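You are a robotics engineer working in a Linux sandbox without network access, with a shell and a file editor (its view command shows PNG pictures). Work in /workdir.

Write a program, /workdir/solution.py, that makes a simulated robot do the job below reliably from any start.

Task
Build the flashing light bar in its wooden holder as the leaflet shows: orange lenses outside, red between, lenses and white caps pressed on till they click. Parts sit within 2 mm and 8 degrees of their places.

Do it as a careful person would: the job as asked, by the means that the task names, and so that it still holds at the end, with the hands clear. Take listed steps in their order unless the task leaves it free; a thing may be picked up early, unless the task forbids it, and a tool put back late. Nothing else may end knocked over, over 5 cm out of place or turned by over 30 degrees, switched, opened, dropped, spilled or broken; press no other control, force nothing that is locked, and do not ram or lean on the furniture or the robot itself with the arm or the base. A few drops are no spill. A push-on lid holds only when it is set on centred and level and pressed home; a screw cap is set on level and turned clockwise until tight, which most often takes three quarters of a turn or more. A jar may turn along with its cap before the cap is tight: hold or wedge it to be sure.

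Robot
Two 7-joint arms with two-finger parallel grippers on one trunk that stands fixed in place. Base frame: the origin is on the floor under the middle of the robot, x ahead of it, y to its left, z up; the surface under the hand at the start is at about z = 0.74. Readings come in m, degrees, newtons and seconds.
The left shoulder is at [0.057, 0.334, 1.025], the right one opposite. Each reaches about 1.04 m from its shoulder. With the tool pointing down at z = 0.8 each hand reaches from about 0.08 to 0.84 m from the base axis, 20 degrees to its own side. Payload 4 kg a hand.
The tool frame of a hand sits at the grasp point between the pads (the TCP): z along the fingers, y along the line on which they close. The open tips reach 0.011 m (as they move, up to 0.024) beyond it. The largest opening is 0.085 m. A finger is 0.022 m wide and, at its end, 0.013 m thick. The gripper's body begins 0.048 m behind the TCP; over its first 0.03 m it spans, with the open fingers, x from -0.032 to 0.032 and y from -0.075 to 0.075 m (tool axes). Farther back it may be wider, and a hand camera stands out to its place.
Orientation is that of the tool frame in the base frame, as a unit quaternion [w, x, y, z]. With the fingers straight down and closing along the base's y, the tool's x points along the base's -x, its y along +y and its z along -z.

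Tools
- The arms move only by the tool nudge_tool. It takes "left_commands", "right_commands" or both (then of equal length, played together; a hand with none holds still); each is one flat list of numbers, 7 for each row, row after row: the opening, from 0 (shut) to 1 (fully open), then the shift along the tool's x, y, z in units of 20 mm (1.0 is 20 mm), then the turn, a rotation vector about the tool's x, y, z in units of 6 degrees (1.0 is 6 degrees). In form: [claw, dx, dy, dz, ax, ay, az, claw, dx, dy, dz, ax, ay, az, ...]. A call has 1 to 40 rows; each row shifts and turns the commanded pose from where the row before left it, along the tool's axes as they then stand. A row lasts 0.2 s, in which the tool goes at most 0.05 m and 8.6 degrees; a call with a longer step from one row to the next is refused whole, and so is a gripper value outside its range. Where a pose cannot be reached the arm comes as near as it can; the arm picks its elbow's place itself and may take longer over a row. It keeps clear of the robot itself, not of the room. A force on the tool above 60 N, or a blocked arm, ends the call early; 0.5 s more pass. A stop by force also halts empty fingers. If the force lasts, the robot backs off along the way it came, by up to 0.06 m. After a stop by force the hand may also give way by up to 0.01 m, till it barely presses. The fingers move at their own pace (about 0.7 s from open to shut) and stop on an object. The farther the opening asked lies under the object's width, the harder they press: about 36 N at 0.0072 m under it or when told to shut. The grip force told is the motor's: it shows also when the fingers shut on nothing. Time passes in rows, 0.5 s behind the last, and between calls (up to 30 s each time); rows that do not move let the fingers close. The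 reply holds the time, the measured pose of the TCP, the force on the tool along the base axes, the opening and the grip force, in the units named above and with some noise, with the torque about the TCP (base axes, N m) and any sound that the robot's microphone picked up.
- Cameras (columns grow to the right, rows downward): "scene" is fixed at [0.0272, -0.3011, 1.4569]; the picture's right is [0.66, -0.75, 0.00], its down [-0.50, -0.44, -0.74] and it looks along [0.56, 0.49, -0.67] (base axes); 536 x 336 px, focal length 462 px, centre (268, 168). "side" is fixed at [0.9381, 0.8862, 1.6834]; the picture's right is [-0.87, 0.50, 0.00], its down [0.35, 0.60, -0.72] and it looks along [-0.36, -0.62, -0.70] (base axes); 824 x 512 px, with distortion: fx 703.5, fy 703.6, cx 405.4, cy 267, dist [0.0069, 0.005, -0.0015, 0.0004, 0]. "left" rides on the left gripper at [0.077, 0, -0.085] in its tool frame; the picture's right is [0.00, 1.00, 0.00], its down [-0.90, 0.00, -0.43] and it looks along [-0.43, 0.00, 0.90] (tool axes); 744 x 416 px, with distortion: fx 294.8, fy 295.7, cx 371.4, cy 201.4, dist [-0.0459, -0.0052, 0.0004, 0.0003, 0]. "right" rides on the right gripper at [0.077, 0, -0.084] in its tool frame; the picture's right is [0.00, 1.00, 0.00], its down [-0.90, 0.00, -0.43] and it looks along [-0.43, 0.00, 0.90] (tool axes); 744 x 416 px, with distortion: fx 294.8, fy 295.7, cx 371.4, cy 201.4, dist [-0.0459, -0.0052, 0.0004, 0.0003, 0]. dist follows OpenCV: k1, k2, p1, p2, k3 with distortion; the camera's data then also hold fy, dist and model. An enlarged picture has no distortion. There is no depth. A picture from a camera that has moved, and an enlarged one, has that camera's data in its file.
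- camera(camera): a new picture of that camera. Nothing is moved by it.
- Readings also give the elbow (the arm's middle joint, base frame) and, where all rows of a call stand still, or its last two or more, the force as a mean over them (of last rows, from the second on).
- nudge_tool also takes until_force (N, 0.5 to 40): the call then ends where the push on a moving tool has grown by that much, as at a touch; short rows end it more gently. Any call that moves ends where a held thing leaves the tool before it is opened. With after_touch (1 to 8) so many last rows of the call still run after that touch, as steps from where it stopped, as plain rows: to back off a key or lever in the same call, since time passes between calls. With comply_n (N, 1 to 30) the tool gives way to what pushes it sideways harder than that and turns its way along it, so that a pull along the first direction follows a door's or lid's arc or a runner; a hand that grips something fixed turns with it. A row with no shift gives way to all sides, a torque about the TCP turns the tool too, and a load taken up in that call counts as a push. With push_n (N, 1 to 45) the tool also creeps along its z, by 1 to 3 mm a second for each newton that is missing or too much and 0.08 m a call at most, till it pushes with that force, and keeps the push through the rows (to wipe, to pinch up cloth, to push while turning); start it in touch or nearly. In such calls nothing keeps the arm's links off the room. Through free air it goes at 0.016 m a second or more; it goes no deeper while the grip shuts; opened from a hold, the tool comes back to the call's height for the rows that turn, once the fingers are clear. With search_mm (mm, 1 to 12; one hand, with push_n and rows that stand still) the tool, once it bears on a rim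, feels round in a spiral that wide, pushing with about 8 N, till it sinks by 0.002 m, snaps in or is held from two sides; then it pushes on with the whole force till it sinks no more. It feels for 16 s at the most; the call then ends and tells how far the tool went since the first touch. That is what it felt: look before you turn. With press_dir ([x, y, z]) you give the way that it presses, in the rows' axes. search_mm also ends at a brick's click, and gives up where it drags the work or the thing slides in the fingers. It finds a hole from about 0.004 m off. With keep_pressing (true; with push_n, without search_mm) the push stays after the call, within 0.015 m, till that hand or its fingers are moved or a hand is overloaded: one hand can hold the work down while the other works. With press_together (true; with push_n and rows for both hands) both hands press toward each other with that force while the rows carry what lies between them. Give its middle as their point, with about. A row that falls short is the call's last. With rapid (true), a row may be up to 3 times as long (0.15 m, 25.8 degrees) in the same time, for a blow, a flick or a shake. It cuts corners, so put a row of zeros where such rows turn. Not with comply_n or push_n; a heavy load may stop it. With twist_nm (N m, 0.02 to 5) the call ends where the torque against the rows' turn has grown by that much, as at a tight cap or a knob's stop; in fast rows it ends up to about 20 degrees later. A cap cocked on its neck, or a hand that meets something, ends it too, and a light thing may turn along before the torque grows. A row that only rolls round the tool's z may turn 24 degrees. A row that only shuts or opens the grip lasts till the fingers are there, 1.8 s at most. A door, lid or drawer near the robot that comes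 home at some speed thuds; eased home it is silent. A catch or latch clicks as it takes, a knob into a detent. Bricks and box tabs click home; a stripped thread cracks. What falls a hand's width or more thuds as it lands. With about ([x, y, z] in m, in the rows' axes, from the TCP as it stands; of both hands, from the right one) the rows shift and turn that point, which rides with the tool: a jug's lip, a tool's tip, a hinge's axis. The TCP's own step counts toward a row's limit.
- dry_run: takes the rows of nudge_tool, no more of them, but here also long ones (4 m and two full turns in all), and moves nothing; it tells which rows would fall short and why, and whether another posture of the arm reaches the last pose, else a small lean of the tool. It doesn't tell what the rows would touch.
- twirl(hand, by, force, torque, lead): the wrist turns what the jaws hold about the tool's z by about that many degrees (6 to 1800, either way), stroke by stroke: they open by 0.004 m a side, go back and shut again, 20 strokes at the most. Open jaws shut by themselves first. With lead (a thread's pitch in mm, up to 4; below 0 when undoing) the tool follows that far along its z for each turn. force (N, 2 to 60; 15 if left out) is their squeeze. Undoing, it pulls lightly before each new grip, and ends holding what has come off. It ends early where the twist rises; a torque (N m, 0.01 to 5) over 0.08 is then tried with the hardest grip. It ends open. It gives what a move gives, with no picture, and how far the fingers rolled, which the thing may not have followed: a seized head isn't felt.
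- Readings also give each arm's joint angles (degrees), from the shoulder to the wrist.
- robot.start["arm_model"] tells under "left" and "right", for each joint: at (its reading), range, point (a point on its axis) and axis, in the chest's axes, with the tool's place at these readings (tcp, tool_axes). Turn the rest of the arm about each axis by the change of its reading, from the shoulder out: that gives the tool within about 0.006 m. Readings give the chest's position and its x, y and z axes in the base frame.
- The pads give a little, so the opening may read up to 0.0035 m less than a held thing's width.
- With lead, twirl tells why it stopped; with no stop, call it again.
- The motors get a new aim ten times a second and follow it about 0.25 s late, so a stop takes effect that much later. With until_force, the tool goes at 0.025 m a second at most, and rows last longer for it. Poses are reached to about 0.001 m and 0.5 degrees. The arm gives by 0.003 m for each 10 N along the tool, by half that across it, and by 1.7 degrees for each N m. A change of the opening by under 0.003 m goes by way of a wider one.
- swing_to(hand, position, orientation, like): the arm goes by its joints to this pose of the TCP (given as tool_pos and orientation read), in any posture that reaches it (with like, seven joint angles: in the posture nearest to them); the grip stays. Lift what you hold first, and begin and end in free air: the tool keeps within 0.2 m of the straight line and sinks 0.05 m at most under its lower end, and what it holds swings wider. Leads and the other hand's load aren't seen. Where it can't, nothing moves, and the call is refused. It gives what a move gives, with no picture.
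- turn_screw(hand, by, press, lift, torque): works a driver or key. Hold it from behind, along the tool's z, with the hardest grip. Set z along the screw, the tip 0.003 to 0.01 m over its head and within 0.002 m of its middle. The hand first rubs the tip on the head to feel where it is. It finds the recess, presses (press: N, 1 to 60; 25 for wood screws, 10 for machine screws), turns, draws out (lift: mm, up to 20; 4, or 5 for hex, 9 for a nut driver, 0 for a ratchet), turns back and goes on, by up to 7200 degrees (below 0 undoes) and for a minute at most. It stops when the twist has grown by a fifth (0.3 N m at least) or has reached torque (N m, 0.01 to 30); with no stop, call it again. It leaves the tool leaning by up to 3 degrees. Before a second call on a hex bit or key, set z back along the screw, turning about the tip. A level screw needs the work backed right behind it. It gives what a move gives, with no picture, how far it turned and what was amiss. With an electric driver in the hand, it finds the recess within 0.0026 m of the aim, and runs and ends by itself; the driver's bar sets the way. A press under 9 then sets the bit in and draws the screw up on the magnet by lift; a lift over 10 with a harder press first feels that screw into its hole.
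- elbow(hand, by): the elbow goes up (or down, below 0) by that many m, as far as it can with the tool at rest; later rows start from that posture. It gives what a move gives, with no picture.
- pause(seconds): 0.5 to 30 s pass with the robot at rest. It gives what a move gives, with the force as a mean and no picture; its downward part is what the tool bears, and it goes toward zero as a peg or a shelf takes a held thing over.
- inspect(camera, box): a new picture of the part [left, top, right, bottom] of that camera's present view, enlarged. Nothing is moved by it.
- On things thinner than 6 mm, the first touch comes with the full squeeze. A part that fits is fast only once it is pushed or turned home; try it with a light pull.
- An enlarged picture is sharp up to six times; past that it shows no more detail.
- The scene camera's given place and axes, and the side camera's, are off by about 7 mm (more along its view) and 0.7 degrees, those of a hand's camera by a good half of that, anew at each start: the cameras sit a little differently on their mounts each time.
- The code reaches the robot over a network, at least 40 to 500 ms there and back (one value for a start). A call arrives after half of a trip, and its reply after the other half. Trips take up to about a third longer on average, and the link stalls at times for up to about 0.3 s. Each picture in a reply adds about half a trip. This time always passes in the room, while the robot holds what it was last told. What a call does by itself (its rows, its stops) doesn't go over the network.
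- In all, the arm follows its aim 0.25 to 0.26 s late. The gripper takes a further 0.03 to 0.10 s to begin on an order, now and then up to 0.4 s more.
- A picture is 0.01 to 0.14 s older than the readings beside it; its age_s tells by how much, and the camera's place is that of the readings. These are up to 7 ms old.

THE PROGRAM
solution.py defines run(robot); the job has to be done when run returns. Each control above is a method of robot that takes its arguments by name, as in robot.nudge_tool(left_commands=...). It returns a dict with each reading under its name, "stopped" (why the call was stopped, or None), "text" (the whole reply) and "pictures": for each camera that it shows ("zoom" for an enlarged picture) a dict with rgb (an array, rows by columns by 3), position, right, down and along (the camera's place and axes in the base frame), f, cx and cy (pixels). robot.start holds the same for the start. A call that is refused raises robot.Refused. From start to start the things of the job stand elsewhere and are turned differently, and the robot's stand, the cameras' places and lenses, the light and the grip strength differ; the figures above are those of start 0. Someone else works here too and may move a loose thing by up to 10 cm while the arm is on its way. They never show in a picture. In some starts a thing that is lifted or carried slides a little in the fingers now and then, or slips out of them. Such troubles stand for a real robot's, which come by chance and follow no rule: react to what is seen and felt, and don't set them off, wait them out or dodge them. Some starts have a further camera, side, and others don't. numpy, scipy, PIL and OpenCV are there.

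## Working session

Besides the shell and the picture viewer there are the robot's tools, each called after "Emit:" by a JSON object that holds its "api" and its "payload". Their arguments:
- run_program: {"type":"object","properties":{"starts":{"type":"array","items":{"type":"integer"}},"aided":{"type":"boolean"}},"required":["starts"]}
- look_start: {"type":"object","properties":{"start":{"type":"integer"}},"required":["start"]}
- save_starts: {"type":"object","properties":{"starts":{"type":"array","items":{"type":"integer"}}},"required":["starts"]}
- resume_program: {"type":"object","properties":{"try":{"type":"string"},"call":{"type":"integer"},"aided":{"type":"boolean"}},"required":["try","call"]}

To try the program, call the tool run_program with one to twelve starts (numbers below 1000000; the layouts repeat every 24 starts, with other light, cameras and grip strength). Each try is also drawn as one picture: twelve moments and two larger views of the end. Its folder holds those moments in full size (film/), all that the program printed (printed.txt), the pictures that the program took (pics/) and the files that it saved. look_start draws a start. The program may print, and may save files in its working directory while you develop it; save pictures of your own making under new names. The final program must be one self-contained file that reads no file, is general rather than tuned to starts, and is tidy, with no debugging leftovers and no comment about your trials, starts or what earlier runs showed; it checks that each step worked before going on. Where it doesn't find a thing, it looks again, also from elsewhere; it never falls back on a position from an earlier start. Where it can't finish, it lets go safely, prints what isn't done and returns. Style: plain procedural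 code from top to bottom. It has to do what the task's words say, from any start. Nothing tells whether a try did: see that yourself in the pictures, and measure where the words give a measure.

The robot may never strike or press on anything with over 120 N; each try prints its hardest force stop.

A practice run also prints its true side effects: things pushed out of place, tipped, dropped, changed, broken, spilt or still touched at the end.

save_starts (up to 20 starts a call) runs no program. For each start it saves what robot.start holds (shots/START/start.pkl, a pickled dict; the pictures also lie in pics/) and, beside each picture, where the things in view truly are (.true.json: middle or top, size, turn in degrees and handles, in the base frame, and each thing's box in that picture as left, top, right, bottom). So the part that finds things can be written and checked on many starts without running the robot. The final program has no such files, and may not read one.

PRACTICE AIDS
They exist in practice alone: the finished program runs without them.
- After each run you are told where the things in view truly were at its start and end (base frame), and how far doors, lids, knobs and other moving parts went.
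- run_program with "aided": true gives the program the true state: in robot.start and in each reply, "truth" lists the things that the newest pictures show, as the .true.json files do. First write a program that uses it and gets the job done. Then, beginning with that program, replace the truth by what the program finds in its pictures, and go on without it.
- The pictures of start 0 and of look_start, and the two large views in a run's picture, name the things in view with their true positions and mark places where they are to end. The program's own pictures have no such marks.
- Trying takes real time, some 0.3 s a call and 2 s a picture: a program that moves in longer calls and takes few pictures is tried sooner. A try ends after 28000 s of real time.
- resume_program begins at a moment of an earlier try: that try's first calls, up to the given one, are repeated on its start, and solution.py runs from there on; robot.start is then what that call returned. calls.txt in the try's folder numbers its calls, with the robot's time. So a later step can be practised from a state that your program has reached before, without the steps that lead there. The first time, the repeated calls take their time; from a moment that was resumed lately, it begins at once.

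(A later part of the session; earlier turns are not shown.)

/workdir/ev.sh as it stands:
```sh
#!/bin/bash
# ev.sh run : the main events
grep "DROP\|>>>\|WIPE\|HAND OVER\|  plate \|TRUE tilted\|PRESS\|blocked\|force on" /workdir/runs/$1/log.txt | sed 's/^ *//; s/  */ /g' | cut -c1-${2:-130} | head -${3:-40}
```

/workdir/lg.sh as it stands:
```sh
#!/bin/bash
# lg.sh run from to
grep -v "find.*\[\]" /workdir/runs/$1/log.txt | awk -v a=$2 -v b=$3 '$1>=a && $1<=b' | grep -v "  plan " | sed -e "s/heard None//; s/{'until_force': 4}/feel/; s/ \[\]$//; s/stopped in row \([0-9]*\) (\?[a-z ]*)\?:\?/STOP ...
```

```bash
cd /workdir && cat src/40_stock.py src/50_planning.py
```

```text
# ---------------------------------------------------------------- what lies where

STEPS = (                      # the leaflet's order: each part's name, place along the bar and height
    [("flasher", x, 14) for x in POCKETS],
    [("cover", 0, 14)],
    [("cap", x, 30) for x in POSTS],
    [(colour + " lens", x, 24.3) for colour, x in zip(("orange", "red", "red", "orange"), POCKETS)],
)
KINDS = ("cover", "lens", "cap", "flasher")
TILES = {"right": ((0.1, -0.11), (-0.1, -0.11)), "left": ((-0.1, 0.19), (0.1, 0.19))}
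TILE = (0.125, 0.19)           # half the sides of the patch that is searched in a wide view, and of that about a seat
NEAR = (0.008, 0.008)
CALIBRATION_VIEWS = (          # the hand's yaw, the point looked at along and across the bar, the distance, the lean
    (250, 50, 0, 0.22, 0), (180, 0, 25, 0.15, 0), (90, -50, 0, 0.22, 0), (0, 0, -25, 0.15, 0), (10, 0, 0, 0.21, 28),
)
CELL = 2 * MM                  # of the map of the table, which has the holder in its middle
MAP_HALF = 250


def slab(length, width, *heights, x=0, y=0):
    """Points all over level rectangles, from measures in mm."""
    xs, ys = (np.linspace(-size / 2, size / 2, int(size / 2) + 2) for size in (length, width))
    return np.stack(np.meshgrid(xs + x, ys + y, heights), axis=-1).reshape(-1, 3) * MM


SURFACES = {
    "holder": np.vstack([
        slab(256, 80, 8), slab(226, 52, 14),
        *(slab(*size, x=x) for x in POSTS for size in ((38, 73, 13), (6, 6, 38))),
        *(slab(2.5, 27, 22, x=x + end) for x in POCKETS for end in (-19, 19)),
        *(slab(8, 2.5, 22, x=x + end, y=y) for x in POCKETS for end in (-16, 16) for y in (-12.3, 12.3))]),
    "rest": np.vstack([slab(230, 40, 3), slab(206, 12, 12)]),
    "flasher": np.vstack([slab(34, 16, 2, 4.8), slab(29, 21, 2, 4.8)]),
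    "cover": slab(226, 52, 0, 16),
    "cap": np.vstack([SHAPES["cap"], lathe((15, 4), (15, 8))]),
    "lens": np.vstack([SHAPES["lens"], lathe((38.5, 9), (22, 19))]),
}


def middle_of_work():
    return work["holder"][:3, 3]


def on_table(point):
    return np.append(point[:2], middle_of_work()[2])


def loose_parts():
    return [part for part in parts if not part.get("seat")]


def on_the_mat(part):
    return tilt_of(part["pose"]) < 5 and part["pose"][2, 3] < TABLE + 6 * MM


def laid_flat(kind, pose):
    return frame(on_table(centre(kind, pose)), turn(UP, bearing(pose[:, 1]) - 90))


def obstacles(skipped=None, kinds=KINDS):
    """Points on everything known that a hand could meet."""
    things = [("holder", work["holder"])] + [("rest", pose) for pose, _ in work["rests"][:1]]
    things += [(part["kind"], part["pose"]) for part in parts if part is not skipped and part["kind"] in kinds]
    return np.vstack([apply(pose, SURFACES[kind]) for kind, pose in things])


def cells(points):
    index = np.clip(np.round((points - middle_of_work())[..., :2] / CELL) + MAP_HALF, 0, 2 * MAP_HALF).astype(int)
    return index[..., 0], index[..., 1]


def covered(points, margin):
    area = np.zeros((2 * MAP_HALF + 1,) * 2, np.uint8)
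    area[cells(points)] = 1
    return cv2.dilate(area, disc(round(margin / CELL))) > 0


def matlike(rgb):
    return (rgb[..., 1:].max(-1) - rgb[..., 0]) / (rgb.sum(-1) + 30)


def bare_mat(view):
    """The map of where the view shows bare mat."""
    x, y, z = middle_of_work()
    span = CELL * np.arange(-MAP_HALF, MAP_HALF + 1)
    return on_grid(view, cv2.blur(channel(view, matlike), (3, 3)), x + span, y + span, z) > 0.06


def clutter():
    """Where unknown things stand, or the mats end."""
    things = cv2.morphologyEx(np.uint8(~work["bare"]), cv2.MORPH_OPEN, disc(4))
    return cv2.morphologyEx(things, cv2.MORPH_CLOSE, disc(5)) > 0


def settled(view, pose):
    """A flasher's pose with what the table tells about it, if it lies on the table."""
    sight = pose[:3, 3] - view["pose"][:3, 3]
    level = frame(apply(pose, [0, 0, 5 * MM]) - UP * 5 * MM, turn(UP, bearing(pose[:, 0])))
    pose = level if tilt_of(pose) < 5 else pose
    gap = lowest("flasher", pose) - middle_of_work()[2]
    return shifted(pose, sight * gap / -sight[2]) if gap < 1.6 * MM else pose


def belongs(kind, pose, fallen):
    """Whether a thing seen can be a part: it lies on the table or on something known, and is no look-alike."""
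    point = centre(kind, pose)
    grounded = lowest(kind, pose) < middle_of_work()[2] + (5 if kind == "flasher" else 12) * MM
    borne = gap_to(obstacles(kinds=KINDS[:3]), point) < 15 * MM + SHAPES[kind][:, 2].max() / 2
    over = obstacles(kinds=["cover"]) - point
    buried = kind in ROUND and over[np.linalg.norm(over[:, :2], axis=1) < 3 * MM, 2].max(initial=0) > 4 * MM
    plate = apply(np.linalg.inv(pose) @ work["holder"], slab(226, 52, 14)) / MM
    buried |= kind == "cover" and plate[(abs(plate[:, :2]) < [100, 20]).all(axis=1), 2].max(initial=0) > 10
    foreign = fallen and kind != "lens" and tilt_of(pose) > 45 and clutter()[cells(point)]
    return point[0] < middle_of_work()[0] + 0.25 and (grounded or borne) and not (buried or foreign)


def take_stock(view, kind, middle, half, fallen=False):
    """Brings the list of loose parts of a kind up to date for what the view shows about a point."""
    seen = []
    for pose, score in find(view, kind, middle, half, fallen):
        pose = settled(view, pose) if kind == "flasher" else pose
        taken = [part for part in parts if part.get("seat") and part["kind"] == kind] + seen
        if not belongs(kind, pose, fallen) or any(same_place(kind, pose, part["pose"]) for part in taken):
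            continue
        known = [part for part in loose_parts() if part["kind"] == kind and same_place(kind, pose, part["pose"])]
        part = known[0] if known else {"kind": kind, "failed": [], "laid": [], "score": 0}
        score *= pixels_per_mm(view, pose)
        if known and distance(pose, part["pose"]) > 6 * MM:
            part.update(failed=[], score=0)
        if score > part["score"] or half != TILE:
            part.update(name=name_of(view, kind, pose), pose=pose, score=score)
        if not known:
            parts.append(part)
        seen.append(part)
    return seen


def same_place(kind, a, b):
    least = 0.12 if kind == "cover" else 1.8 * SHAPES[kind][:, 1].max()
    return np.linalg.norm((centre(kind, a) - centre(kind, b))[:2]) < least


def forget(part):
    parts[:] = [other for other in parts if other is not part]


def failed_looks(part):
    """The close looks that showed no such part at its place, each as that place with the hand's axes."""
    return [old for old in work["unseen"] if distance(old, part["pose"], 2) < 0.02]


def survey(robot, hand, target, yaw=0):
    view_from(robot, hand, target, yaw, 0.3)
    return look(robot, hand, target + block(230, 360, 0, 0), 0)


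def find_holder(robot):
    """The holder's rough pose, from the pictures of the start or else from views all over the table."""
    for picture in sorted(robot.start["pictures"].values(), key=lambda picture: picture["position"][2]):
        yield holder_in(make_view(picture), np.array([0.6, 0, TABLE]), (0.3, 0.5))
    for hand in SIDE:
        for x in (0.6, 0.45):
            target = np.array([x, SIDE[hand] * 0.15, TABLE])
            view_from(robot, hand, target, 0, 0.35)
            yield holder_in(look(robot, hand), target, (0.25, 0.35))


def learn_holder(robot, hand, rough):
    """Looks at the holder from all sides, to learn where it is and how the camera sits on the hand."""
    views = []
    for yaw, along, across, away, lean in CALIBRATION_VIEWS:
        view_from(robot, hand, apply(rough, np.array([SIDE[hand] * along, across, 10]) * MM), yaw, away, lean)
        views.append(look(robot, hand, apply(rough, block(280, 104, 0, 14))))
    guesses = [rough] + [holder_in(view, rough[:3, 3], (0.05, 0.05)) for view in views[::2]]
    fits = [calibrate(views, guess, "told", 2) for guess in guesses if guess is not None]
    holder = max(fits, key=lambda fit: fit[2])[1]                # the told camera poses give the height best,
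    fix, holder, score = calibrate(views, holder, "carried", 0)  # those from the arm's readings the place
    if score > 0.77:
        arms[hand]["fix"] = fix
        work["holder"] = nudged(holder, change_between(holder, work.get("holder", holder)) / 2)
    return score > 0.77


def get_to_know(robot):
    """Calibrates both hands on the holder, and lists the parts around it."""
    if not any(rough is not None and learn_holder(robot, "right", rough) for rough in find_holder(robot)):
        raise Trouble("the wooden holder was not found")
    views = []
    for hand, tiles in TILES.items():
        if hand == "left" and not any(learn_holder(robot, hand, work["holder"]) for _ in range(2)):
            raise Trouble("the left camera could not be calibrated")
        views += [(survey(robot, hand, target), target) for target in (middle_of_work() + [x, y, 0] for x, y in tiles)]
    work["rests"] = best_first(fit for view, target in views for fit in find(view, "rest", target, TILE))
    for kind, (view, target) in itertools.product(KINDS, views):
        take_stock(view, kind, target, TILE)
    work["bare"] = covered(obstacles(), 10 * MM) | np.any([bare_mat(view) for view, _ in views], axis=0)


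def search(robot, kind, found):
    """Looks where something went amiss, and then all around the holder till found() holds."""
    amiss = [work.pop("look at")] if "look at" in work else []
    spots = [middle_of_work() + [x, y, 0] for tiles in TILES.values() for x, y in tiles]
    spots += [middle_of_work() + [x, y, 0] for x in (-0.08, 0.1) for y in (-0.25, 0.3)]
    for count, (yaw, spot) in enumerate(itertools.product((0, 180, 90), amiss + spots)):
        if count < len(amiss) or not found():
            view = survey(robot, "left" if spot[1] > 0 else "right", on_table(spot), yaw)
            take_stock(view, kind, on_table(spot), TILE, fallen=True)


# ---------------------------------------------------------------- how to grip, and where to set down

GRIPS = {                      # the tool's yaws on the part, the height of the grip's middle and of the tips (mm);
                               # a flasher or the cover goes into its seat only with one of its first two yaws
    "flasher": ((0, 180, 90, 270, *(yaw for yaw in range(0, 360, 15) if yaw % 90)), 3, 0),
    "cover": ((90, 270, 0, 180), 13, 8), "cap": (range(0, 360, 15), 7, 4), "lens": (range(0, 360, 15), 11, 7.5),
}
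WEB = block(26.2, 22, 13, 16)  # of the cover between its middle holes, as the fingers' edges meet it
CLEARANCE = 1.3 * MM
LEANS = (0, 8, -8, 15, -15, 22, -22, 29, -29, 38, -38)
HALF_TURN = frame([0, 0, 0], turn(UP, 180))
FLATTEST = -45                 # lean for setting down, with the camera on top


def hand_boxes(width, wide):
    """The hand as boxes in the tool's frame, while it opens from width to wide: x from, to, |y| from, to, front."""
    tip, inner, outer = tip_reach(width) / MM, width / MM / 2, wide / MM / 2
    return np.array([
        (-11, 11, inner, outer + 13, tip), (-11, 11, inner, outer + 15, tip - 9), (-12, 12, inner, outer + 22, tip - 20),
        (-18, 18, 0, outer + 36, tip - 40), (-32, 32, 0, 75, -48), (-42, 42, 0, 45, -78), (50, 100, 0, 45, -66)]) * MM


def room_ahead(pose, boxes, points):
    """How far the hand can go on along its fingers before it comes too close to the points."""
    x, y, z = apply(np.linalg.inv(pose), points).T
    y, room = abs(y), 1.0
    for x_from, x_to, y_from, y_to, front in boxes:
        inside = (x > x_from - CLEARANCE) & (x < x_to + CLEARANCE) & (y > y_from - CLEARANCE / 2) & (y < y_to + CLEARANCE)
        room = min(room, z[inside].min(initial=1.0) - front - CLEARANCE * (front < boxes[0, 4] - MM))
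    return room


def box_fronts(pose, boxes):
    return apply(pose, [(x, side * y, front) for *xs, _, y, front in boxes for x in xs for side in (-1, 1)])


def clear_of_leaflet(pose, boxes, part_x):
    """The leaflet stands behind the holder and the parts, and leans back."""
    corners = box_fronts(pose, boxes)
    return (corners[:, 0] - 0.45 * (corners[:, 2] - TABLE)).max() < max(part_x + 0.035, middle_of_work()[0] + 0.18)


def grip_on(part, axes, offset, slack, floor, points):
    """The tool's pose, the width and the bite of a grip that goes as deep as wanted or possible."""
    _, middle, tips = GRIPS[part["kind"]]
    by_web = part["kind"] == "cover" and abs(part["pose"][:3, 0] @ axes[:, 1]) > 0.7
    body = apply(part["pose"], WEB if by_web else SURFACES[part["kind"]])
    pose = frame(apply(part["pose"], UP * middle * MM) + axes[:, 0] * offset, axes)
    local = apply(np.linalg.inv(pose), body)
    local = local[by_web | (abs(local[:, 0]) < 11 * MM)]
    width = np.ptp(local[:, 1])
    pose = pose @ frame([0, (local[:, 1].max() + local[:, 1].min()) / 2, 0])
    boxes = hand_boxes(width, width + 2 * slack)
    heights = box_fronts(pose, boxes[:1])[:, 2] - lowest(part["kind"], part["pose"])
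    depth = min(min(heights.max() - tips * MM, heights.min() - floor) / -axes[2, 2], room_ahead(pose, boxes, points))
    sides = (local[:, 1] > local[:, 1].max() - 1.5 * MM, local[:, 1] < local[:, 1].min() + 1.5 * MM)
    bite = depth + tip_reach(width) - max(local[side, 2].min() for side in sides)
    return pose @ frame([0, 0, depth]), width, bite, boxes


def in_place(seat, pose, mm, degrees):
    error = change_between(work["holder"] @ seat["place"], pose)
    spin = np.degrees(abs(error[5])) if seat["name"] == "flasher" else 0
    return np.linalg.norm(error[:2]) < mm * MM and max(tilt_of(pose), spin) < degrees


def seat_goals(hand, part, pose, seats):
    """The seats that this hand reaches with such a grip, best first, each with the part's pose in it."""
    goals = []
    for seat in seats:
        for spin in (0,) if part["kind"] == "flasher" else (0, 180):
            goal = work["holder"] @ seat["place"] @ frame([0, 0, 0], turn(UP, spin))
            tool = goal @ np.linalg.inv(part["pose"]) @ pose
            swing = abs(wrist_yaw(hand, tool) - wrist_yaw(hand, pose))
            fitting = seat["name"] == part["name"] and (part["kind"] != "cover" or swing < 95)
            if fitting and can_reach(hand, tool[:3, 3], tool):
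                goals.append((strain(hand, tool) + swing / 400, seat, goal))
    return sorted(goals, key=lambda goal: goal[0])


def strain(hand, pose):
    """A cost that grows toward the limits of the wrist and of the arm's reach."""
    twist = abs(SIDE[hand] * wrist_yaw(hand, pose) - sum(YAW_RANGE) / 2)
    return (twist / 150) ** 4 + 4 * stretch(hand, pose[:3, 3], pose)


def upside_down(kind, up):
    """Whether a part with this up direction in the tool's axes is best turned over from hand to hand."""
    return kind in ("flasher", "lens") and up[2] > 0.91


def righting(up):
    """For a part with this up direction in the tool's axes: the lean that sets it most upright, and its tilt then."""
    leans = np.radians(np.arange(FLATTEST, max(LEANS) + 1))
    heights = -np.sin(leans) * up[0] - np.cos(leans) * up[2]
    return np.degrees(leans[heights.argmax()]), np.degrees(np.arccos(min(heights.max(), 1)))


def plan_grip(part, seats):
    """The best grip on a loose part; it has a seat if the part can go there at once. None if there is no grip."""
    kind, best, junk = part["kind"], None, clutter()
    yaws, _, tips = GRIPS[kind]
    points = obstacles(part)
    points = points[np.linalg.norm(points - part["pose"][:3, 3], axis=1) < 0.14 + 0.06 * (tilt_of(part["pose"]) > 45)]
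    for yaw, hand, lean, offset, slack in itertools.product(yaws, SIDE, LEANS, (0, 6, -6, 11, -11), (4.5, 2.5)):
        if abs(lean) > 22 and kind == "cover" or offset and kind != "flasher" and (abs(lean) <= 22 or abs(offset) > 6):
            continue
        own = part["pose"][:3, :3] @ turn(UP, yaw)
        axes = fingers_down(bearing(own[:, 1]) - 90, lean)
        cost = abs(lean) / 8 + abs(offset) / 10 + (slack < 3) / 2 + 4 * abs(own[2, 1]) + arms[hand]["parked"] / 3
        up = own[:, 2] @ axes
        cost += abs(offset) if upside_down(kind, up) else max(righting(up)[1] - 20, 0) / 3
        cost += 8 * (kind == "flasher" and yaw % 90 > 0)
        square = (kind in ROUND or yaw in yaws[:2]) and not (lean or offset) and tilt_of(part["pose"]) < 5
        if kind == "cover":                                      # one that has fallen is best gripped from outside
            square = yaw in yaws[:2] and abs(lean) <= 15 and on_the_mat(part)
            cost += 3 * ((yaw in yaws[:2]) != on_the_mat(part))
            slack *= 1 if yaw in yaws[:2] else 3
        outdone = best and cost + 10 * (not square) > best["cost"]
        if outdone or not can_reach(hand, part["pose"][:3, 3] + UP * 0.025, axes):
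            continue
        turned = dict(part, pose=frame(part["pose"][:3, 3], own)) if kind in ROUND else part
        floor = (tips - 0.8 * (kind == "cover") if square else min(tips, 1.3)) * MM
        pose, width, bite, boxes = grip_on(turned, axes, offset * MM, slack * MM, floor, points)
        if bite < 2 * MM or not can_reach(hand, pose[:3, 3], pose) or not clear_of_leaflet(pose, boxes, part["pose"][0, 3]):
            continue
        goals = seat_goals(hand, turned, pose, seats) if square and bite > 4 * MM else []
        cost += strain(hand, pose) + (goals[0][0] if goals else 14)
        cost += 8 * max(1 - bite / MM / (6 if kind in ROUND else 4.5), 0)
        cost += 6 * junk[cells(box_fronts(pose, boxes[:3]))].mean() + 3 * (abs(offset) > 6 and yaw % 180 > 0)
        for old in part["failed"]:
            cost += 7 * (angle_between(pose, old) < 20) + 5 * (angle_between(pose @ HALF_TURN, old) < 20)
        cost += 5 * sum(old[:3, 1] @ axes[:, 1] > 0.85 for old in failed_looks(part))
        cost -= distance(hover_over(pose), tool_pose(hand)) < 15 * MM and angle_between(pose, tool_pose(hand)) < 7
        if not best or cost < best["cost"]:
            best = {"cost": cost, "hand": hand, "part": part, "lies": turned["pose"], "pose": pose, "width": width,
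                    "wide": width + 2 * slack * MM, "seat": goals[0][1] if goals else None,
                    "goal": goals[0][2] if goals else None}
    return best


def hover_over(pose):
    return ahead(pose, -80 * MM)


def free_places(hand, load, seats):
    """Tool poses, best first, that set the load upright on free mat, within reach of a hand that reaches a seat."""
    part, here, points = load["part"], tool_pose(hand), obstacles(load["part"])
    room = cv2.distanceTransform(np.uint8(work["bare"] & ~covered(points, CELL)), cv2.DIST_L2, 5) * CELL
    spots = np.stack(np.meshgrid(np.arange(-0.15, 0.15, 0.008), np.arange(-0.23, 0.25, 0.008), 0), axis=-1).reshape(-1, 3)
    spots = spots + middle_of_work()
    takers = [other for other in SIDE for seat in seats if seat["name"] == part["name"]
              and can_reach(other, apply(work["holder"] @ seat["place"], UP * 0.03), fingers_down(SIDE[other] * 90))]
    needed = np.min([stretch(other, spots + UP * 0.08, fingers_down(0)) for other in takers or SIDE], axis=0)
    shunned = (needed > REACH - 0.01) * (15 + 400 * (needed - REACH))
    shunned += 4 * sum(np.linalg.norm(spots - old[:3, 3], axis=1) < 0.06 for old in part["laid"])
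    boxes, options = hand_boxes(load["width"], load["wide"]), []
    lean, tilt = righting(load["grip"][:3, 2])
    outline = SURFACES[part["kind"]][::3 if part["kind"] != "cover" else 29]
    if part["kind"] == "flasher":
        outline = np.vstack([outline, block(22, 56, 0, 0)])
    yaw = wrist_yaw(hand, here)
    spins = range(-90, 91, 15) if lean >= min(LEANS) else wrap(np.arange(135, 226, 15) - yaw)
    if part["kind"] == "cover":
        spins = [wrap(2 * (bearing(work["holder"][:, 0]) - bearing((here @ load["grip"])[:, 0]))) / 2]
    for spin in spins:
        tool = frame([0, 0, 0], fingers_down(yaw + spin, lean))
        held = tool @ load["grip"]
        low = min(lowest(part["kind"], held), box_fronts(tool, boxes)[:, 2].min())
        tool = shifted(tool, -np.append(centre(part["kind"], held)[:2], low))
        foot = np.vstack([apply(tool @ load["grip"], outline), box_fronts(tool, boxes[:1])])
        free = room[cells(spots[:, None] + foot)].min(axis=1)
        costs = shunned - np.minimum(free, (15 + tilt / 5) * MM) / MM + abs(spin) / 90
        costs += 8 * np.linalg.norm(spots - here[:3, 3], axis=1)
        usable = (free > 0) & can_reach(hand, spots + tool[:3, 3], tool)
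        options += [(cost, shifted(tool, spot)) for cost, spot in zip(costs[usable], spots[usable])]
    poses = (pose for _, pose in sorted(options, key=lambda option: option[0]))
    return (pose for pose in poses if room_ahead(pose, boxes, points) > 0 and clear_of_leaflet(pose, boxes, 0))


def plan_set_down(hand, load, seats):
    """The tool's pose for setting the load down, if possible where the next grip can take it to a seat."""
    part, lay = load["part"], load["part"]["pose"]
    poses = list(itertools.islice(free_places(hand, load, seats), 0, 600, 40)) or [load["taken at"]]
    for pose in poses + poses[:1]:
        part["pose"] = laid_flat(part["kind"], pose @ load["grip"])
        if (plan_grip(part, seats) or {}).get("seat"):
            break
    part["pose"] = lay
    return pose


def carry_height(hand, goal):
    """How high the TCP has to go for its load to clear what is on the way, and no higher: a fall is then short."""
    load, here = arms[hand]["load"], tool_pose(hand)
    if min(tilt_of(here), tilt_of(goal)) < 163:
        return CARRY
    points = obstacles(load["part"])
    tops = np.full(work["bare"].shape, TABLE + SHAPES["lens"][:, 2].max())
    np.maximum.at(tops, cells(points), points[:, 2])
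    tops = cv2.dilate(tops, disc(5))
    body = np.vstack([apply(load["grip"], SURFACES[load["part"]["kind"]][::5]),
                      slab(22, load["width"] / MM + 30, tip_reach(load["width"]) / MM)])
    places = [(pose[2, 3], apply(pose, body)) for pose in path(hand, here, goal, 8 * MM)]
    return 9 * MM + max(z + (tops[cells(swept)] - swept[:, 2]).max() for z, swept in places)


def way_to_wipe(part, seats, points):
    """Where to draw a part: into the seat that it has nearly reached, closer to an arm, or into the open."""
    middle = centre(part["kind"], part["pose"])
    near = [work["holder"] @ seat["place"] for seat in seats if in_place(seat, part["pose"], 7, 20)]
    hand = nearer_hand(middle)
    if near:
        way = near[0][:3, 3] - part["pose"][:3, 3]
    elif not can_reach(hand, middle, fingers_down(0, 15)):
        way = arms[hand]["shoulder"] - middle
    else:
        way = middle - points[np.argsort(np.linalg.norm(points - middle, axis=1))[:300]].mean(axis=0)
    length = min(np.linalg.norm(way[:2]) + (2 if near else 8) * MM, 25 * MM)
    return heading(bearing(way) + 137.5 * max(len(part["failed"]) - 2, 0)) * length


def plan_wipe(part, seats):
    """A hand, its pose with a finger tip's edge on the part, and the way to draw it."""
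    points, boxes, options = obstacles(part), hand_boxes(0, 0), []
    top = centre(part["kind"], part["pose"]) + UP * SHAPES[part["kind"]][:, 2].max() / 2
    way = way_to_wipe(part, seats, points)
    for hand, yaw, lean in itertools.product(SIDE, range(0, 360, 15), (25, -35, FLATTEST)):
        axes = fingers_down(bearing(work["holder"][:, 0]) + yaw, lean)
        pose = frame(top - axes @ [np.sign(lean) * 11 * MM, 0, tip_reach(0)], axes)
        if can_reach(hand, pose[:3, 3], pose) and clear_of_leaflet(pose, boxes, top[0]):
            room = min(room_ahead(shifted(pose, way * share), boxes, points) for share in (0, 1))
            options.append((strain(hand, pose) - min(room, 4 * MM) / MM + abs(lean) / 5, hand, pose))
    if not options:
        raise Trouble(f"the {part['name']} lies out of reach")
    return *min(options, key=lambda option: option[0])[1:], way
```

```bash
cd /workdir && for s in 42 43 45; do echo == $s; ./ev.sh 039_start$s 170 45; done
```

```text
== 42
117.0 HAND OVER
121.6 TRUE tilted flasher unit [0.5, -0.02, 1.057] -11.0 90
126.2 TRUE tilted flasher unit [0.528, 0.011, 1.052] -99.0 89
130.1 >>> Trouble: the right hand did not get hold of the flasher
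155.5 plate True
177.3 HAND OVER
189.4 >>> Trouble: the right hand did not get hold of the flasher
212.6 plate True
235.0 HAND OVER
247.5 >>> Trouble: the right hand did not get hold of the flasher
270.9 plate True
292.1 HAND OVER
301.1 TRUE tilted flasher unit [0.525, 0.014, 1.056] -122.0 89
305.4 >>> Trouble: the right hand did not get hold of the flasher
332.9 plate True
356.9 HAND OVER
371.3 >>> Trouble: the right hand did not get hold of the flasher
395.3 plate True
415.2 HAND OVER
424.0 TRUE tilted flasher unit [0.528, 0.009, 1.055] -99.0 89
427.9 >>> Trouble: the right hand did not get hold of the flasher
452.1 plate True
473.4 HAND OVER
486.1 >>> Trouble: the right hand did not get hold of the flasher
510.1 plate True
533.0 HAND OVER
545.0 >>> Trouble: the right hand did not get hold of the flasher
570.3 plate True
592.6 HAND OVER
605.5 >>> Trouble: the right hand did not get hold of the flasher
633.6 plate True
656.7 HAND OVER
671.2 >>> Trouble: the right hand did not get hold of the flasher
694.7 plate True
720.3 HAND OVER
727.0 TRUE tilted flasher unit [0.501, 0.022, 1.061] 143.0 90
730.8 TRUE tilted flasher unit [0.533, -0.009, 1.051] -90.0 88
731.7 TRUE tilted flasher unit [0.535, -0.009, 1.05] -91.0 88
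734.5 >>> Trouble: the left hand did not get hold of the flasher
761.1 plate True
789.0 HAND OVER
793.4 TRUE tilted flasher unit [0.501, 0.026, 1.058] 41.0 90
801.0 >>> Trouble: the left hand did not get hold of the flasher
827.0 plate True
850.4 HAND OVER
== 43
175.8 HAND OVER
180.5 TRUE tilted flasher unit [0.5, 0.021, 1.059] 41.0 90
184.9 TRUE tilted flasher unit [0.526, -0.012, 1.054] 96.0 91
186.0 TRUE tilted flasher unit [0.526, -0.013, 1.055] 87.0 91
189.8 >>> Trouble: the left hand did not get hold of the flasher
191.3 TRUE tilted flasher unit [0.429, -0.156, 0.486] 55.0 87
207.4 >>> Trouble: the flasher slipped out of the fingers
212.5 plate True
1902.8 HAND OVER
1913.7 TRUE tilted flasher unit [0.523, -0.003, 0.746] 178.0 165
1915.0 TRUE tilted flasher unit [0.523, -0.002, 0.743] 176.0 180
1918.1 >>> Trouble: the left hand did not get hold of the flasher
1935.2 >>> Trouble: the flasher slipped out of the fingers
1940.4 plate True
2519.7 HAND OVER
2535.6 >>> Trouble: the left hand did not get hold of the flasher
2565.2 plate True
2610.0 >>> Trouble: the flasher is not where it was seen
2617.3 plate True
3702.3 HAND OVER
3714.8 TRUE tilted flasher unit [0.455, -0.197, 0.626] 50.0 65
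3719.4 >>> Trouble: the left hand did not get hold of the flasher
3736.0 >>> Trouble: the flasher slipped out of the fingers
3741.1 plate True
4286.9 TRUE tilted flasher unit [0.522, -0.001, 0.762] 176.0 178
4286.9 HAND OVER
4293.9 TRUE tilted flasher unit [0.499, -0.019, 1.06] -72.0 90
4840.9 HAND OVER
4849.6 TRUE tilted flasher unit [0.527, -0.015, 1.051] -89.0 89
4854.7 >>> Trouble: the left hand did not get hold of the flasher
4860.8 TRUE tilted flasher unit [0.313, 0.348, 0.037] 115.0 90
4872.6 >>> Trouble: the flasher slipped out of the fingers
4877.8 plate True
6472.4 HAND OVER
6485.0 TRUE tilted flasher unit [0.522, -0.088, 0.743] 143.0 180
6489.8 >>> Trouble: the left hand did not get hold of the flasher
6522.1 plate True
6955.1 >>> Trouble: the flasher is not where it was seen
6964.2 plate True
6970.6 >>> Not done: flasher, flasher, flasher, flasher
6975.5 >>> verdict [('flasher', -72), ('flasher', -24), ('flasher', 24), ('flasher', 72)]
== 45
129.0 HAND OVER
136.2 TRUE tilted flasher unit [0.5, -0.022, 1.06] 150.0 90
140.2 TRUE tilted flasher unit [0.53, 0.01, 1.052] -104.0 89
146.5 >>> Trouble: the right hand did not get hold of the flasher
175.8 plate True
199.3 HAND OVER
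209.3 TRUE tilted flasher unit [0.531, 0.016, 1.043] -89.0 90
213.6 TRUE tilted flasher unit [0.546, 0.034, 1.04] -96.0 90
213.6 >>> Trouble: the right hand did not get hold of the flasher
220.5 TRUE tilted flasher unit [0.491, 0.053, 0.747] 131.0 170
231.6 >>> Trouble: the flasher slipped out of the fingers
240.7 plate True
825.7 HAND OVER
838.6 TRUE tilted flasher unit [0.526, 0.009, 1.058] -91.0 89
842.1 TRUE tilted flasher unit [0.525, 0.009, 1.058] -92.0 89
843.1 >>> Trouble: the right hand did not get hold of the flasher
871.8 plate True
1410.8 HAND OVER
1424.5 >>> Trouble: the right hand did not get hold of the flasher
1453.8 plate True
1960.8 HAND OVER
1970.5 TRUE tilted flasher unit [0.495, 0.06, 0.746] 142.0 169
1970.5 TRUE tilted flasher unit [0.491, 0.025, 0.757] -110.0 58
1971.7 TRUE tilted flasher unit [0.496, 0.06, 0.745] 144.0 171
1974.6 >>> Trouble: the right hand did not get hold of the flasher
1992.3 >>> Trouble: the flasher slipped out of the fingers
2001.3 plate True
2365.8 HAND OVER
2372.2 TRUE tilted flasher unit [0.499, 0.019, 1.06] -155.0 90
2376.5 TRUE tilted flasher unit [0.527, -0.013, 1.053] -79.0 88
2377.9 TRUE tilted flasher unit [0.418, -0.194, 0.763] -123.0 89
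2379.3 TRUE tilted flasher unit [0.089, -0.214, 0.049] -96.0 180
2382.8 >>> Trouble: the left hand did not get hold of the flasher
2399.5 >>> Trouble: the flasher slipped out of the fingers
2404.5 plate True
2969.6 >>> Trouble: the flasher is not where it was seen
2975.5 plate True
3565.7 HAND OVER
3579.5 TRUE tilted flasher unit [0.373, -0.041, 0.729] -86.0 86
3581.1 TRUE tilted flasher unit [-0.068, -0.599, 0.003] -116.0 180
3581.1 >>> Trouble: the left hand did not get hold of the flasher
3597.8 >>> Trouble: the flasher slipped out of the fingers
3602.9 plate True
4663.6 HAND OVER
4675.3 TRUE tilted flasher unit [0.524, 0.009, 1.053] -94.0 89
```

```bash
cd /workdir && ./lg.sh 039_start42 116 131 200 | head -30; cat dbg/90_debug.py | head -120; cat dbg/x5.py
```

```text
117.0 took w 20.8 grip [0.1 -0.0 23.5]
117.0 HAND OVER
121.6 TRUE tilted flasher unit [0.5, -0.02, 1.057] -11.0 90
126.2 TRUE tilted flasher unit [0.528, 0.011, 1.052] -99.0 89
126.2 R {} miss [-37.3 -150.5 -20.9] F [-18.7, -45.8, 8.4] w 50.3/0N 
127.0 R feel miss [-37.0 -124.8 -20.1] F [-20.0, -48.3, 7.8] w 50.3/0N 
128.2 R {} miss [-0.5 -0.3 -0.3] F [-20.2, -47.2, 7.9] w 30.4/0N 
129.2 R {} miss [-0.3 0.0 1.1] F [-19.1, -46.5, 6.9] w 50.6/0N 
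130.1 R {} miss [-37.9 -205.1 -19.4] F [-19.7, -47.6, 7.8] w 50.6/0N 
130.1 >>> Trouble: the right hand did not get hold of the flasher


# ---- development logging
import pickle, time, traceback
LOG, VIEWS = [], []
_print = print
def say(*a):
    LOG.append('%6.1f ' % now.get('clock', 0) + ' '.join(str(x) for x in a))
    open('log.txt', 'a').write(LOG[-1] + '\n')
def print(*a):
    say('>>>', *a)
    if not str(a[0]).startswith('Trouble'): _print('%.0f' % now.get('clock', 0), *a)
def mm(v): return '[' + ' '.join('%.1f' % (x / MM) for x in v) + ']'
def six(c): return mm(c[:3]) + '(' + ' '.join('%.1f' % x for x in np.degrees(c[3:])) + ')'
def rel(p): return mm(p[:3, 3] - (middle_of_work() if work.get('holder') is not None else 0))
def wrapped(name, before=None, after=None):
    f = globals()[name]
    def g(*a, **k):
        t = time.process_time(); memo = before(*a, **k) if before else None
        r = f(*a, **k)
        if after: after(r, memo, time.process_time() - t, *a, **k)
        return r
    globals()[name] = g
def _look(v, m, t, robot, hand, *a, **k):
    import inspect as I
    tag = I.stack()[2].function
    w = {k: x for k, x in v.items() if isinstance(k, str)}; w['rgb'] = cv2.imencode('.png', v['rgb'])[1]
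    load = arms[hand]['load']
    VIEWS.append(dict(v=w, tag=tag, clock=now['clock'], truth=now.get('truth'), holder=work.get('holder'), hand=hand, grip=load and load['grip'].copy(), kind=load and load['part']['kind']))
    say('look #%d' % (len(VIEWS) - 1), tag)
wrapped('look', None, _look)
def _play(r, m, t, robot, hand, poses, **k):
    r = now
    if k or r['stopped'] or r.get('heard') or np.linalg.norm(r[hand + '_ft_force']) > 4 or len(poses) == 1 and now.get('clicked') or distance(tool_pose(hand), poses[-1]) > 7 * MM or (len(poses) == 1 and arms[hand]['width'] < opening(hand) - MM / 2):
        say('  play', hand, k, 'miss', mm(tool_pose(hand)[:3, 3] - poses[-1][:3, 3]), 'F', r[hand + '_ft_force'], 'w %.1f/%.0fN' % (opening(hand) / MM, r[hand + '_grip_force']), 'heard', r.get('heard'), (r['stopped'] or '')[:150 if 'until_force' not in k or 'changed by' not in (r['stopped'] or '') else 18],
            [l for l in r['text'].split('\n') if 'search' in l or 'felt' in l])
wrapped('play', None, _play)
wrapped('calibrate', None, lambda r, m, t, *a: say('calibrate', six(r[0]), mm(r[1][:3, 3]), '%.2f' % bearing(r[1][:, 0]), 'score %.2f' % r[2], 't %.1f' % t))
wrapped('find', None, lambda r, m, t, v, kind, *a, **k: say('  find', kind, ['%s y%.0f t%.0f q%.2f' % (rel(p), bearing(p[:, 0]), tilt_of(p), q) for p, q in r], 't %.1f' % t))
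def _plan(p, m, t, part, seats):
    say('  plan', part['name'], rel(part['pose']), 't %.1f' % t, p and '%s cost %.1f yaw %.0f lean %.0f w %.1f/%.1f z %.1f seat %s' % (p['hand'], p['cost'], wrist_yaw(p['hand'], p['pose']), 180 - tilt_of(p['pose']), p['width'] / MM, p['wide'] / MM, (p['pose'][2, 3] - TABLE) / MM, p['seat'] and p['seat']['place'][0, 3]))
wrapped('plan_grip', None, _plan)
wrapped('carry_height', None, lambda r, m, t, hand, p: say('  carry %.0f to' % ((r - TABLE) / MM), rel(p), 'yaw %.0f lean %.0f' % (wrist_yaw(hand, p), 180 - tilt_of(p))))
wrapped('plan_wipe', None, lambda r, m, t, part, s: say('WIPE', part['name'], rel(part['pose']), r[0], 'yaw %.0f' % wrist_yaw(r[0], r[1]), mm(r[2])))
wrapped('take', lambda robot, p: say('TAKE', p['part']['name'], p['hand']), lambda r, m, t, robot, p: say('  took w %.1f' % (opening(p['hand']) / MM), 'grip', mm(arms[p['hand']]['load']['grip'][:3, 3])))
wrapped('check_grip', None, lambda r, m, t, robot, hand: say('  in hand', mm(change_between(tool_pose(hand), work['fit'])[:3]), 'tilt %.1f' % tilt_of(work['fit']), 'q %.2f' % work.get('q', -1)))
wrapped('fit_outline', None, lambda r, *a, **k: work.update(q=r[1], fit=r[0]))
wrapped('fit_print', None, lambda r, *a, **k: work.update(q=r[1], fit=r[0]))
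wrapped('in_place', None, lambda r, m, t, seat, pose, *a: say('  SEEN', seat['name'], six(change_between(work['holder'] @ seat['place'], pose)), r))
wrapped('check_plate', lambda *a: say('PLATE CHECK'), lambda r, *a: say('  plate', r))
wrapped('hand_over', lambda *a: say('HAND OVER'))
wrapped('press_down', lambda *a: say('PRESS DOWN'), lambda r, *a: say('pressed', r))
def _verdict():
    T = now.get('truth') or []
    plate = [t for t in T if 'plate' in t['name']]
    if not plate: return 'no truth'
    P = frame(np.array(plate[0]['centre']) - UP * .023, turn(UP, plate[0]['yaw'])); bad = []
    for step, h in zip(STEPS, (17, 22, 37, 34)):
        for name, x, _ in step:
            goal = apply(P, np.array([x, 0, h]) * MM)
            if not any(all(w in t['name'] for w in name.split()) and np.linalg.norm(t['centre'] - goal) < 2.1 * MM and t['tilt'] < 4 and (name != 'flasher' or abs(wrap(t['yaw'] - plate[0]['yaw'])) < 8) for t in T): bad.append((name, x))
    return bad or 'GOOD'
TRACK = {}
def _note(r, m, t, reply):
    for t in reply.get('truth') or []:
        if any(w in t['name'] for w in ('flasher', 'cover', 'cap', 'lens', 'plate')) and t['tilt'] > 40:
            key = (t['name'], tuple(np.round(t['centre'], 2)))
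            if key not in TRACK: TRACK[key] = say('  TRUE tilted', t['name'], t['centre'], t['yaw'], t['tilt'])
wrapped('note', None, _note)
wrapped('fit_in', lambda robot, hand, seat, goal: (work.update(goal=goal), say('FIT', seat['name'], seat['place'][0, 3])), lambda *a: say('  fitted'))
def _held(hand):
    if arms[hand]['load'] and 'goal' in work:
        say('    part-goal', six(change_between(work['goal'], tool_pose(hand) @ arms[hand]['load']['grip'])))
wrapped('feel_toward', None, lambda r, m, t, robot, hand, *goal, **k: _held(hand))
wrapped('push', None, lambda r, m, t, robot, hand, *a, **k: _held(hand))
_run = run
def run(robot):
    try:
        _run(robot)
        view_from(robot, 'right' if middle_of_work()[1] < 0 else 'left', middle_of_work(), 0, 0.25, 20)
        look(robot, 'right' if middle_of_work()[1] < 0 else 'left', apply(work['holder'], block(260, 80, 0, 46)))
        print('verdict', _verdict())
    except Exception:
        print(traceback.format_exc())
    pickle.dump(VIEWS, open('log.pkl', 'wb'))
    pickle.dump({k: v for k, v in work.items()}, open('work.pkl', 'wb'))

rng = np.random.default_rng(int(time.time() * 1000) % 100000)
DROPS = []
_play5 = play
def play(robot, hand, poses, **options):
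    arm = arms[hand]
    if not (arm['load'] and 5 < len(poses) <= 40 and not options and len(DROPS) < 5 and distance(tool_pose(hand), poses[-1], 2) > .05 and rng.random() < (.7 if arm['load']['part']['kind'] == 'cover' and 'cover' not in DROPS else .17)):
        return _play5(robot, hand, poses, **options)
    k = int(rng.integers(2, len(poses) - 1)); steps = [tool_pose(hand)] + poses[:k + 2]
    rows = [[(arm['width'] if i < k else arm['load']['width'] + .010) / FULL_OPENING, *change_between(a, b).round(6) / ROW_UNITS] for i, (a, b) in enumerate(zip(steps, steps[1:]))]
    note(robot.nudge_tool(**{hand + '_commands': np.ravel(rows).tolist()}))
    DROPS.append(arm['load']['part']['kind']); say('DROP', arm['load']['part']['name'], rel(tool_pose(hand)))
    _play5(robot, hand, [above(tool_pose(hand), 20)], ) if False else None
    w = arm['width']; arm['width'] = arm['load']['width'] + .010; _play5(robot, hand, [above(tool_pose(hand), 25)])
    arm['width'] = w; _play5(robot, hand, [tool_pose(hand)])
```

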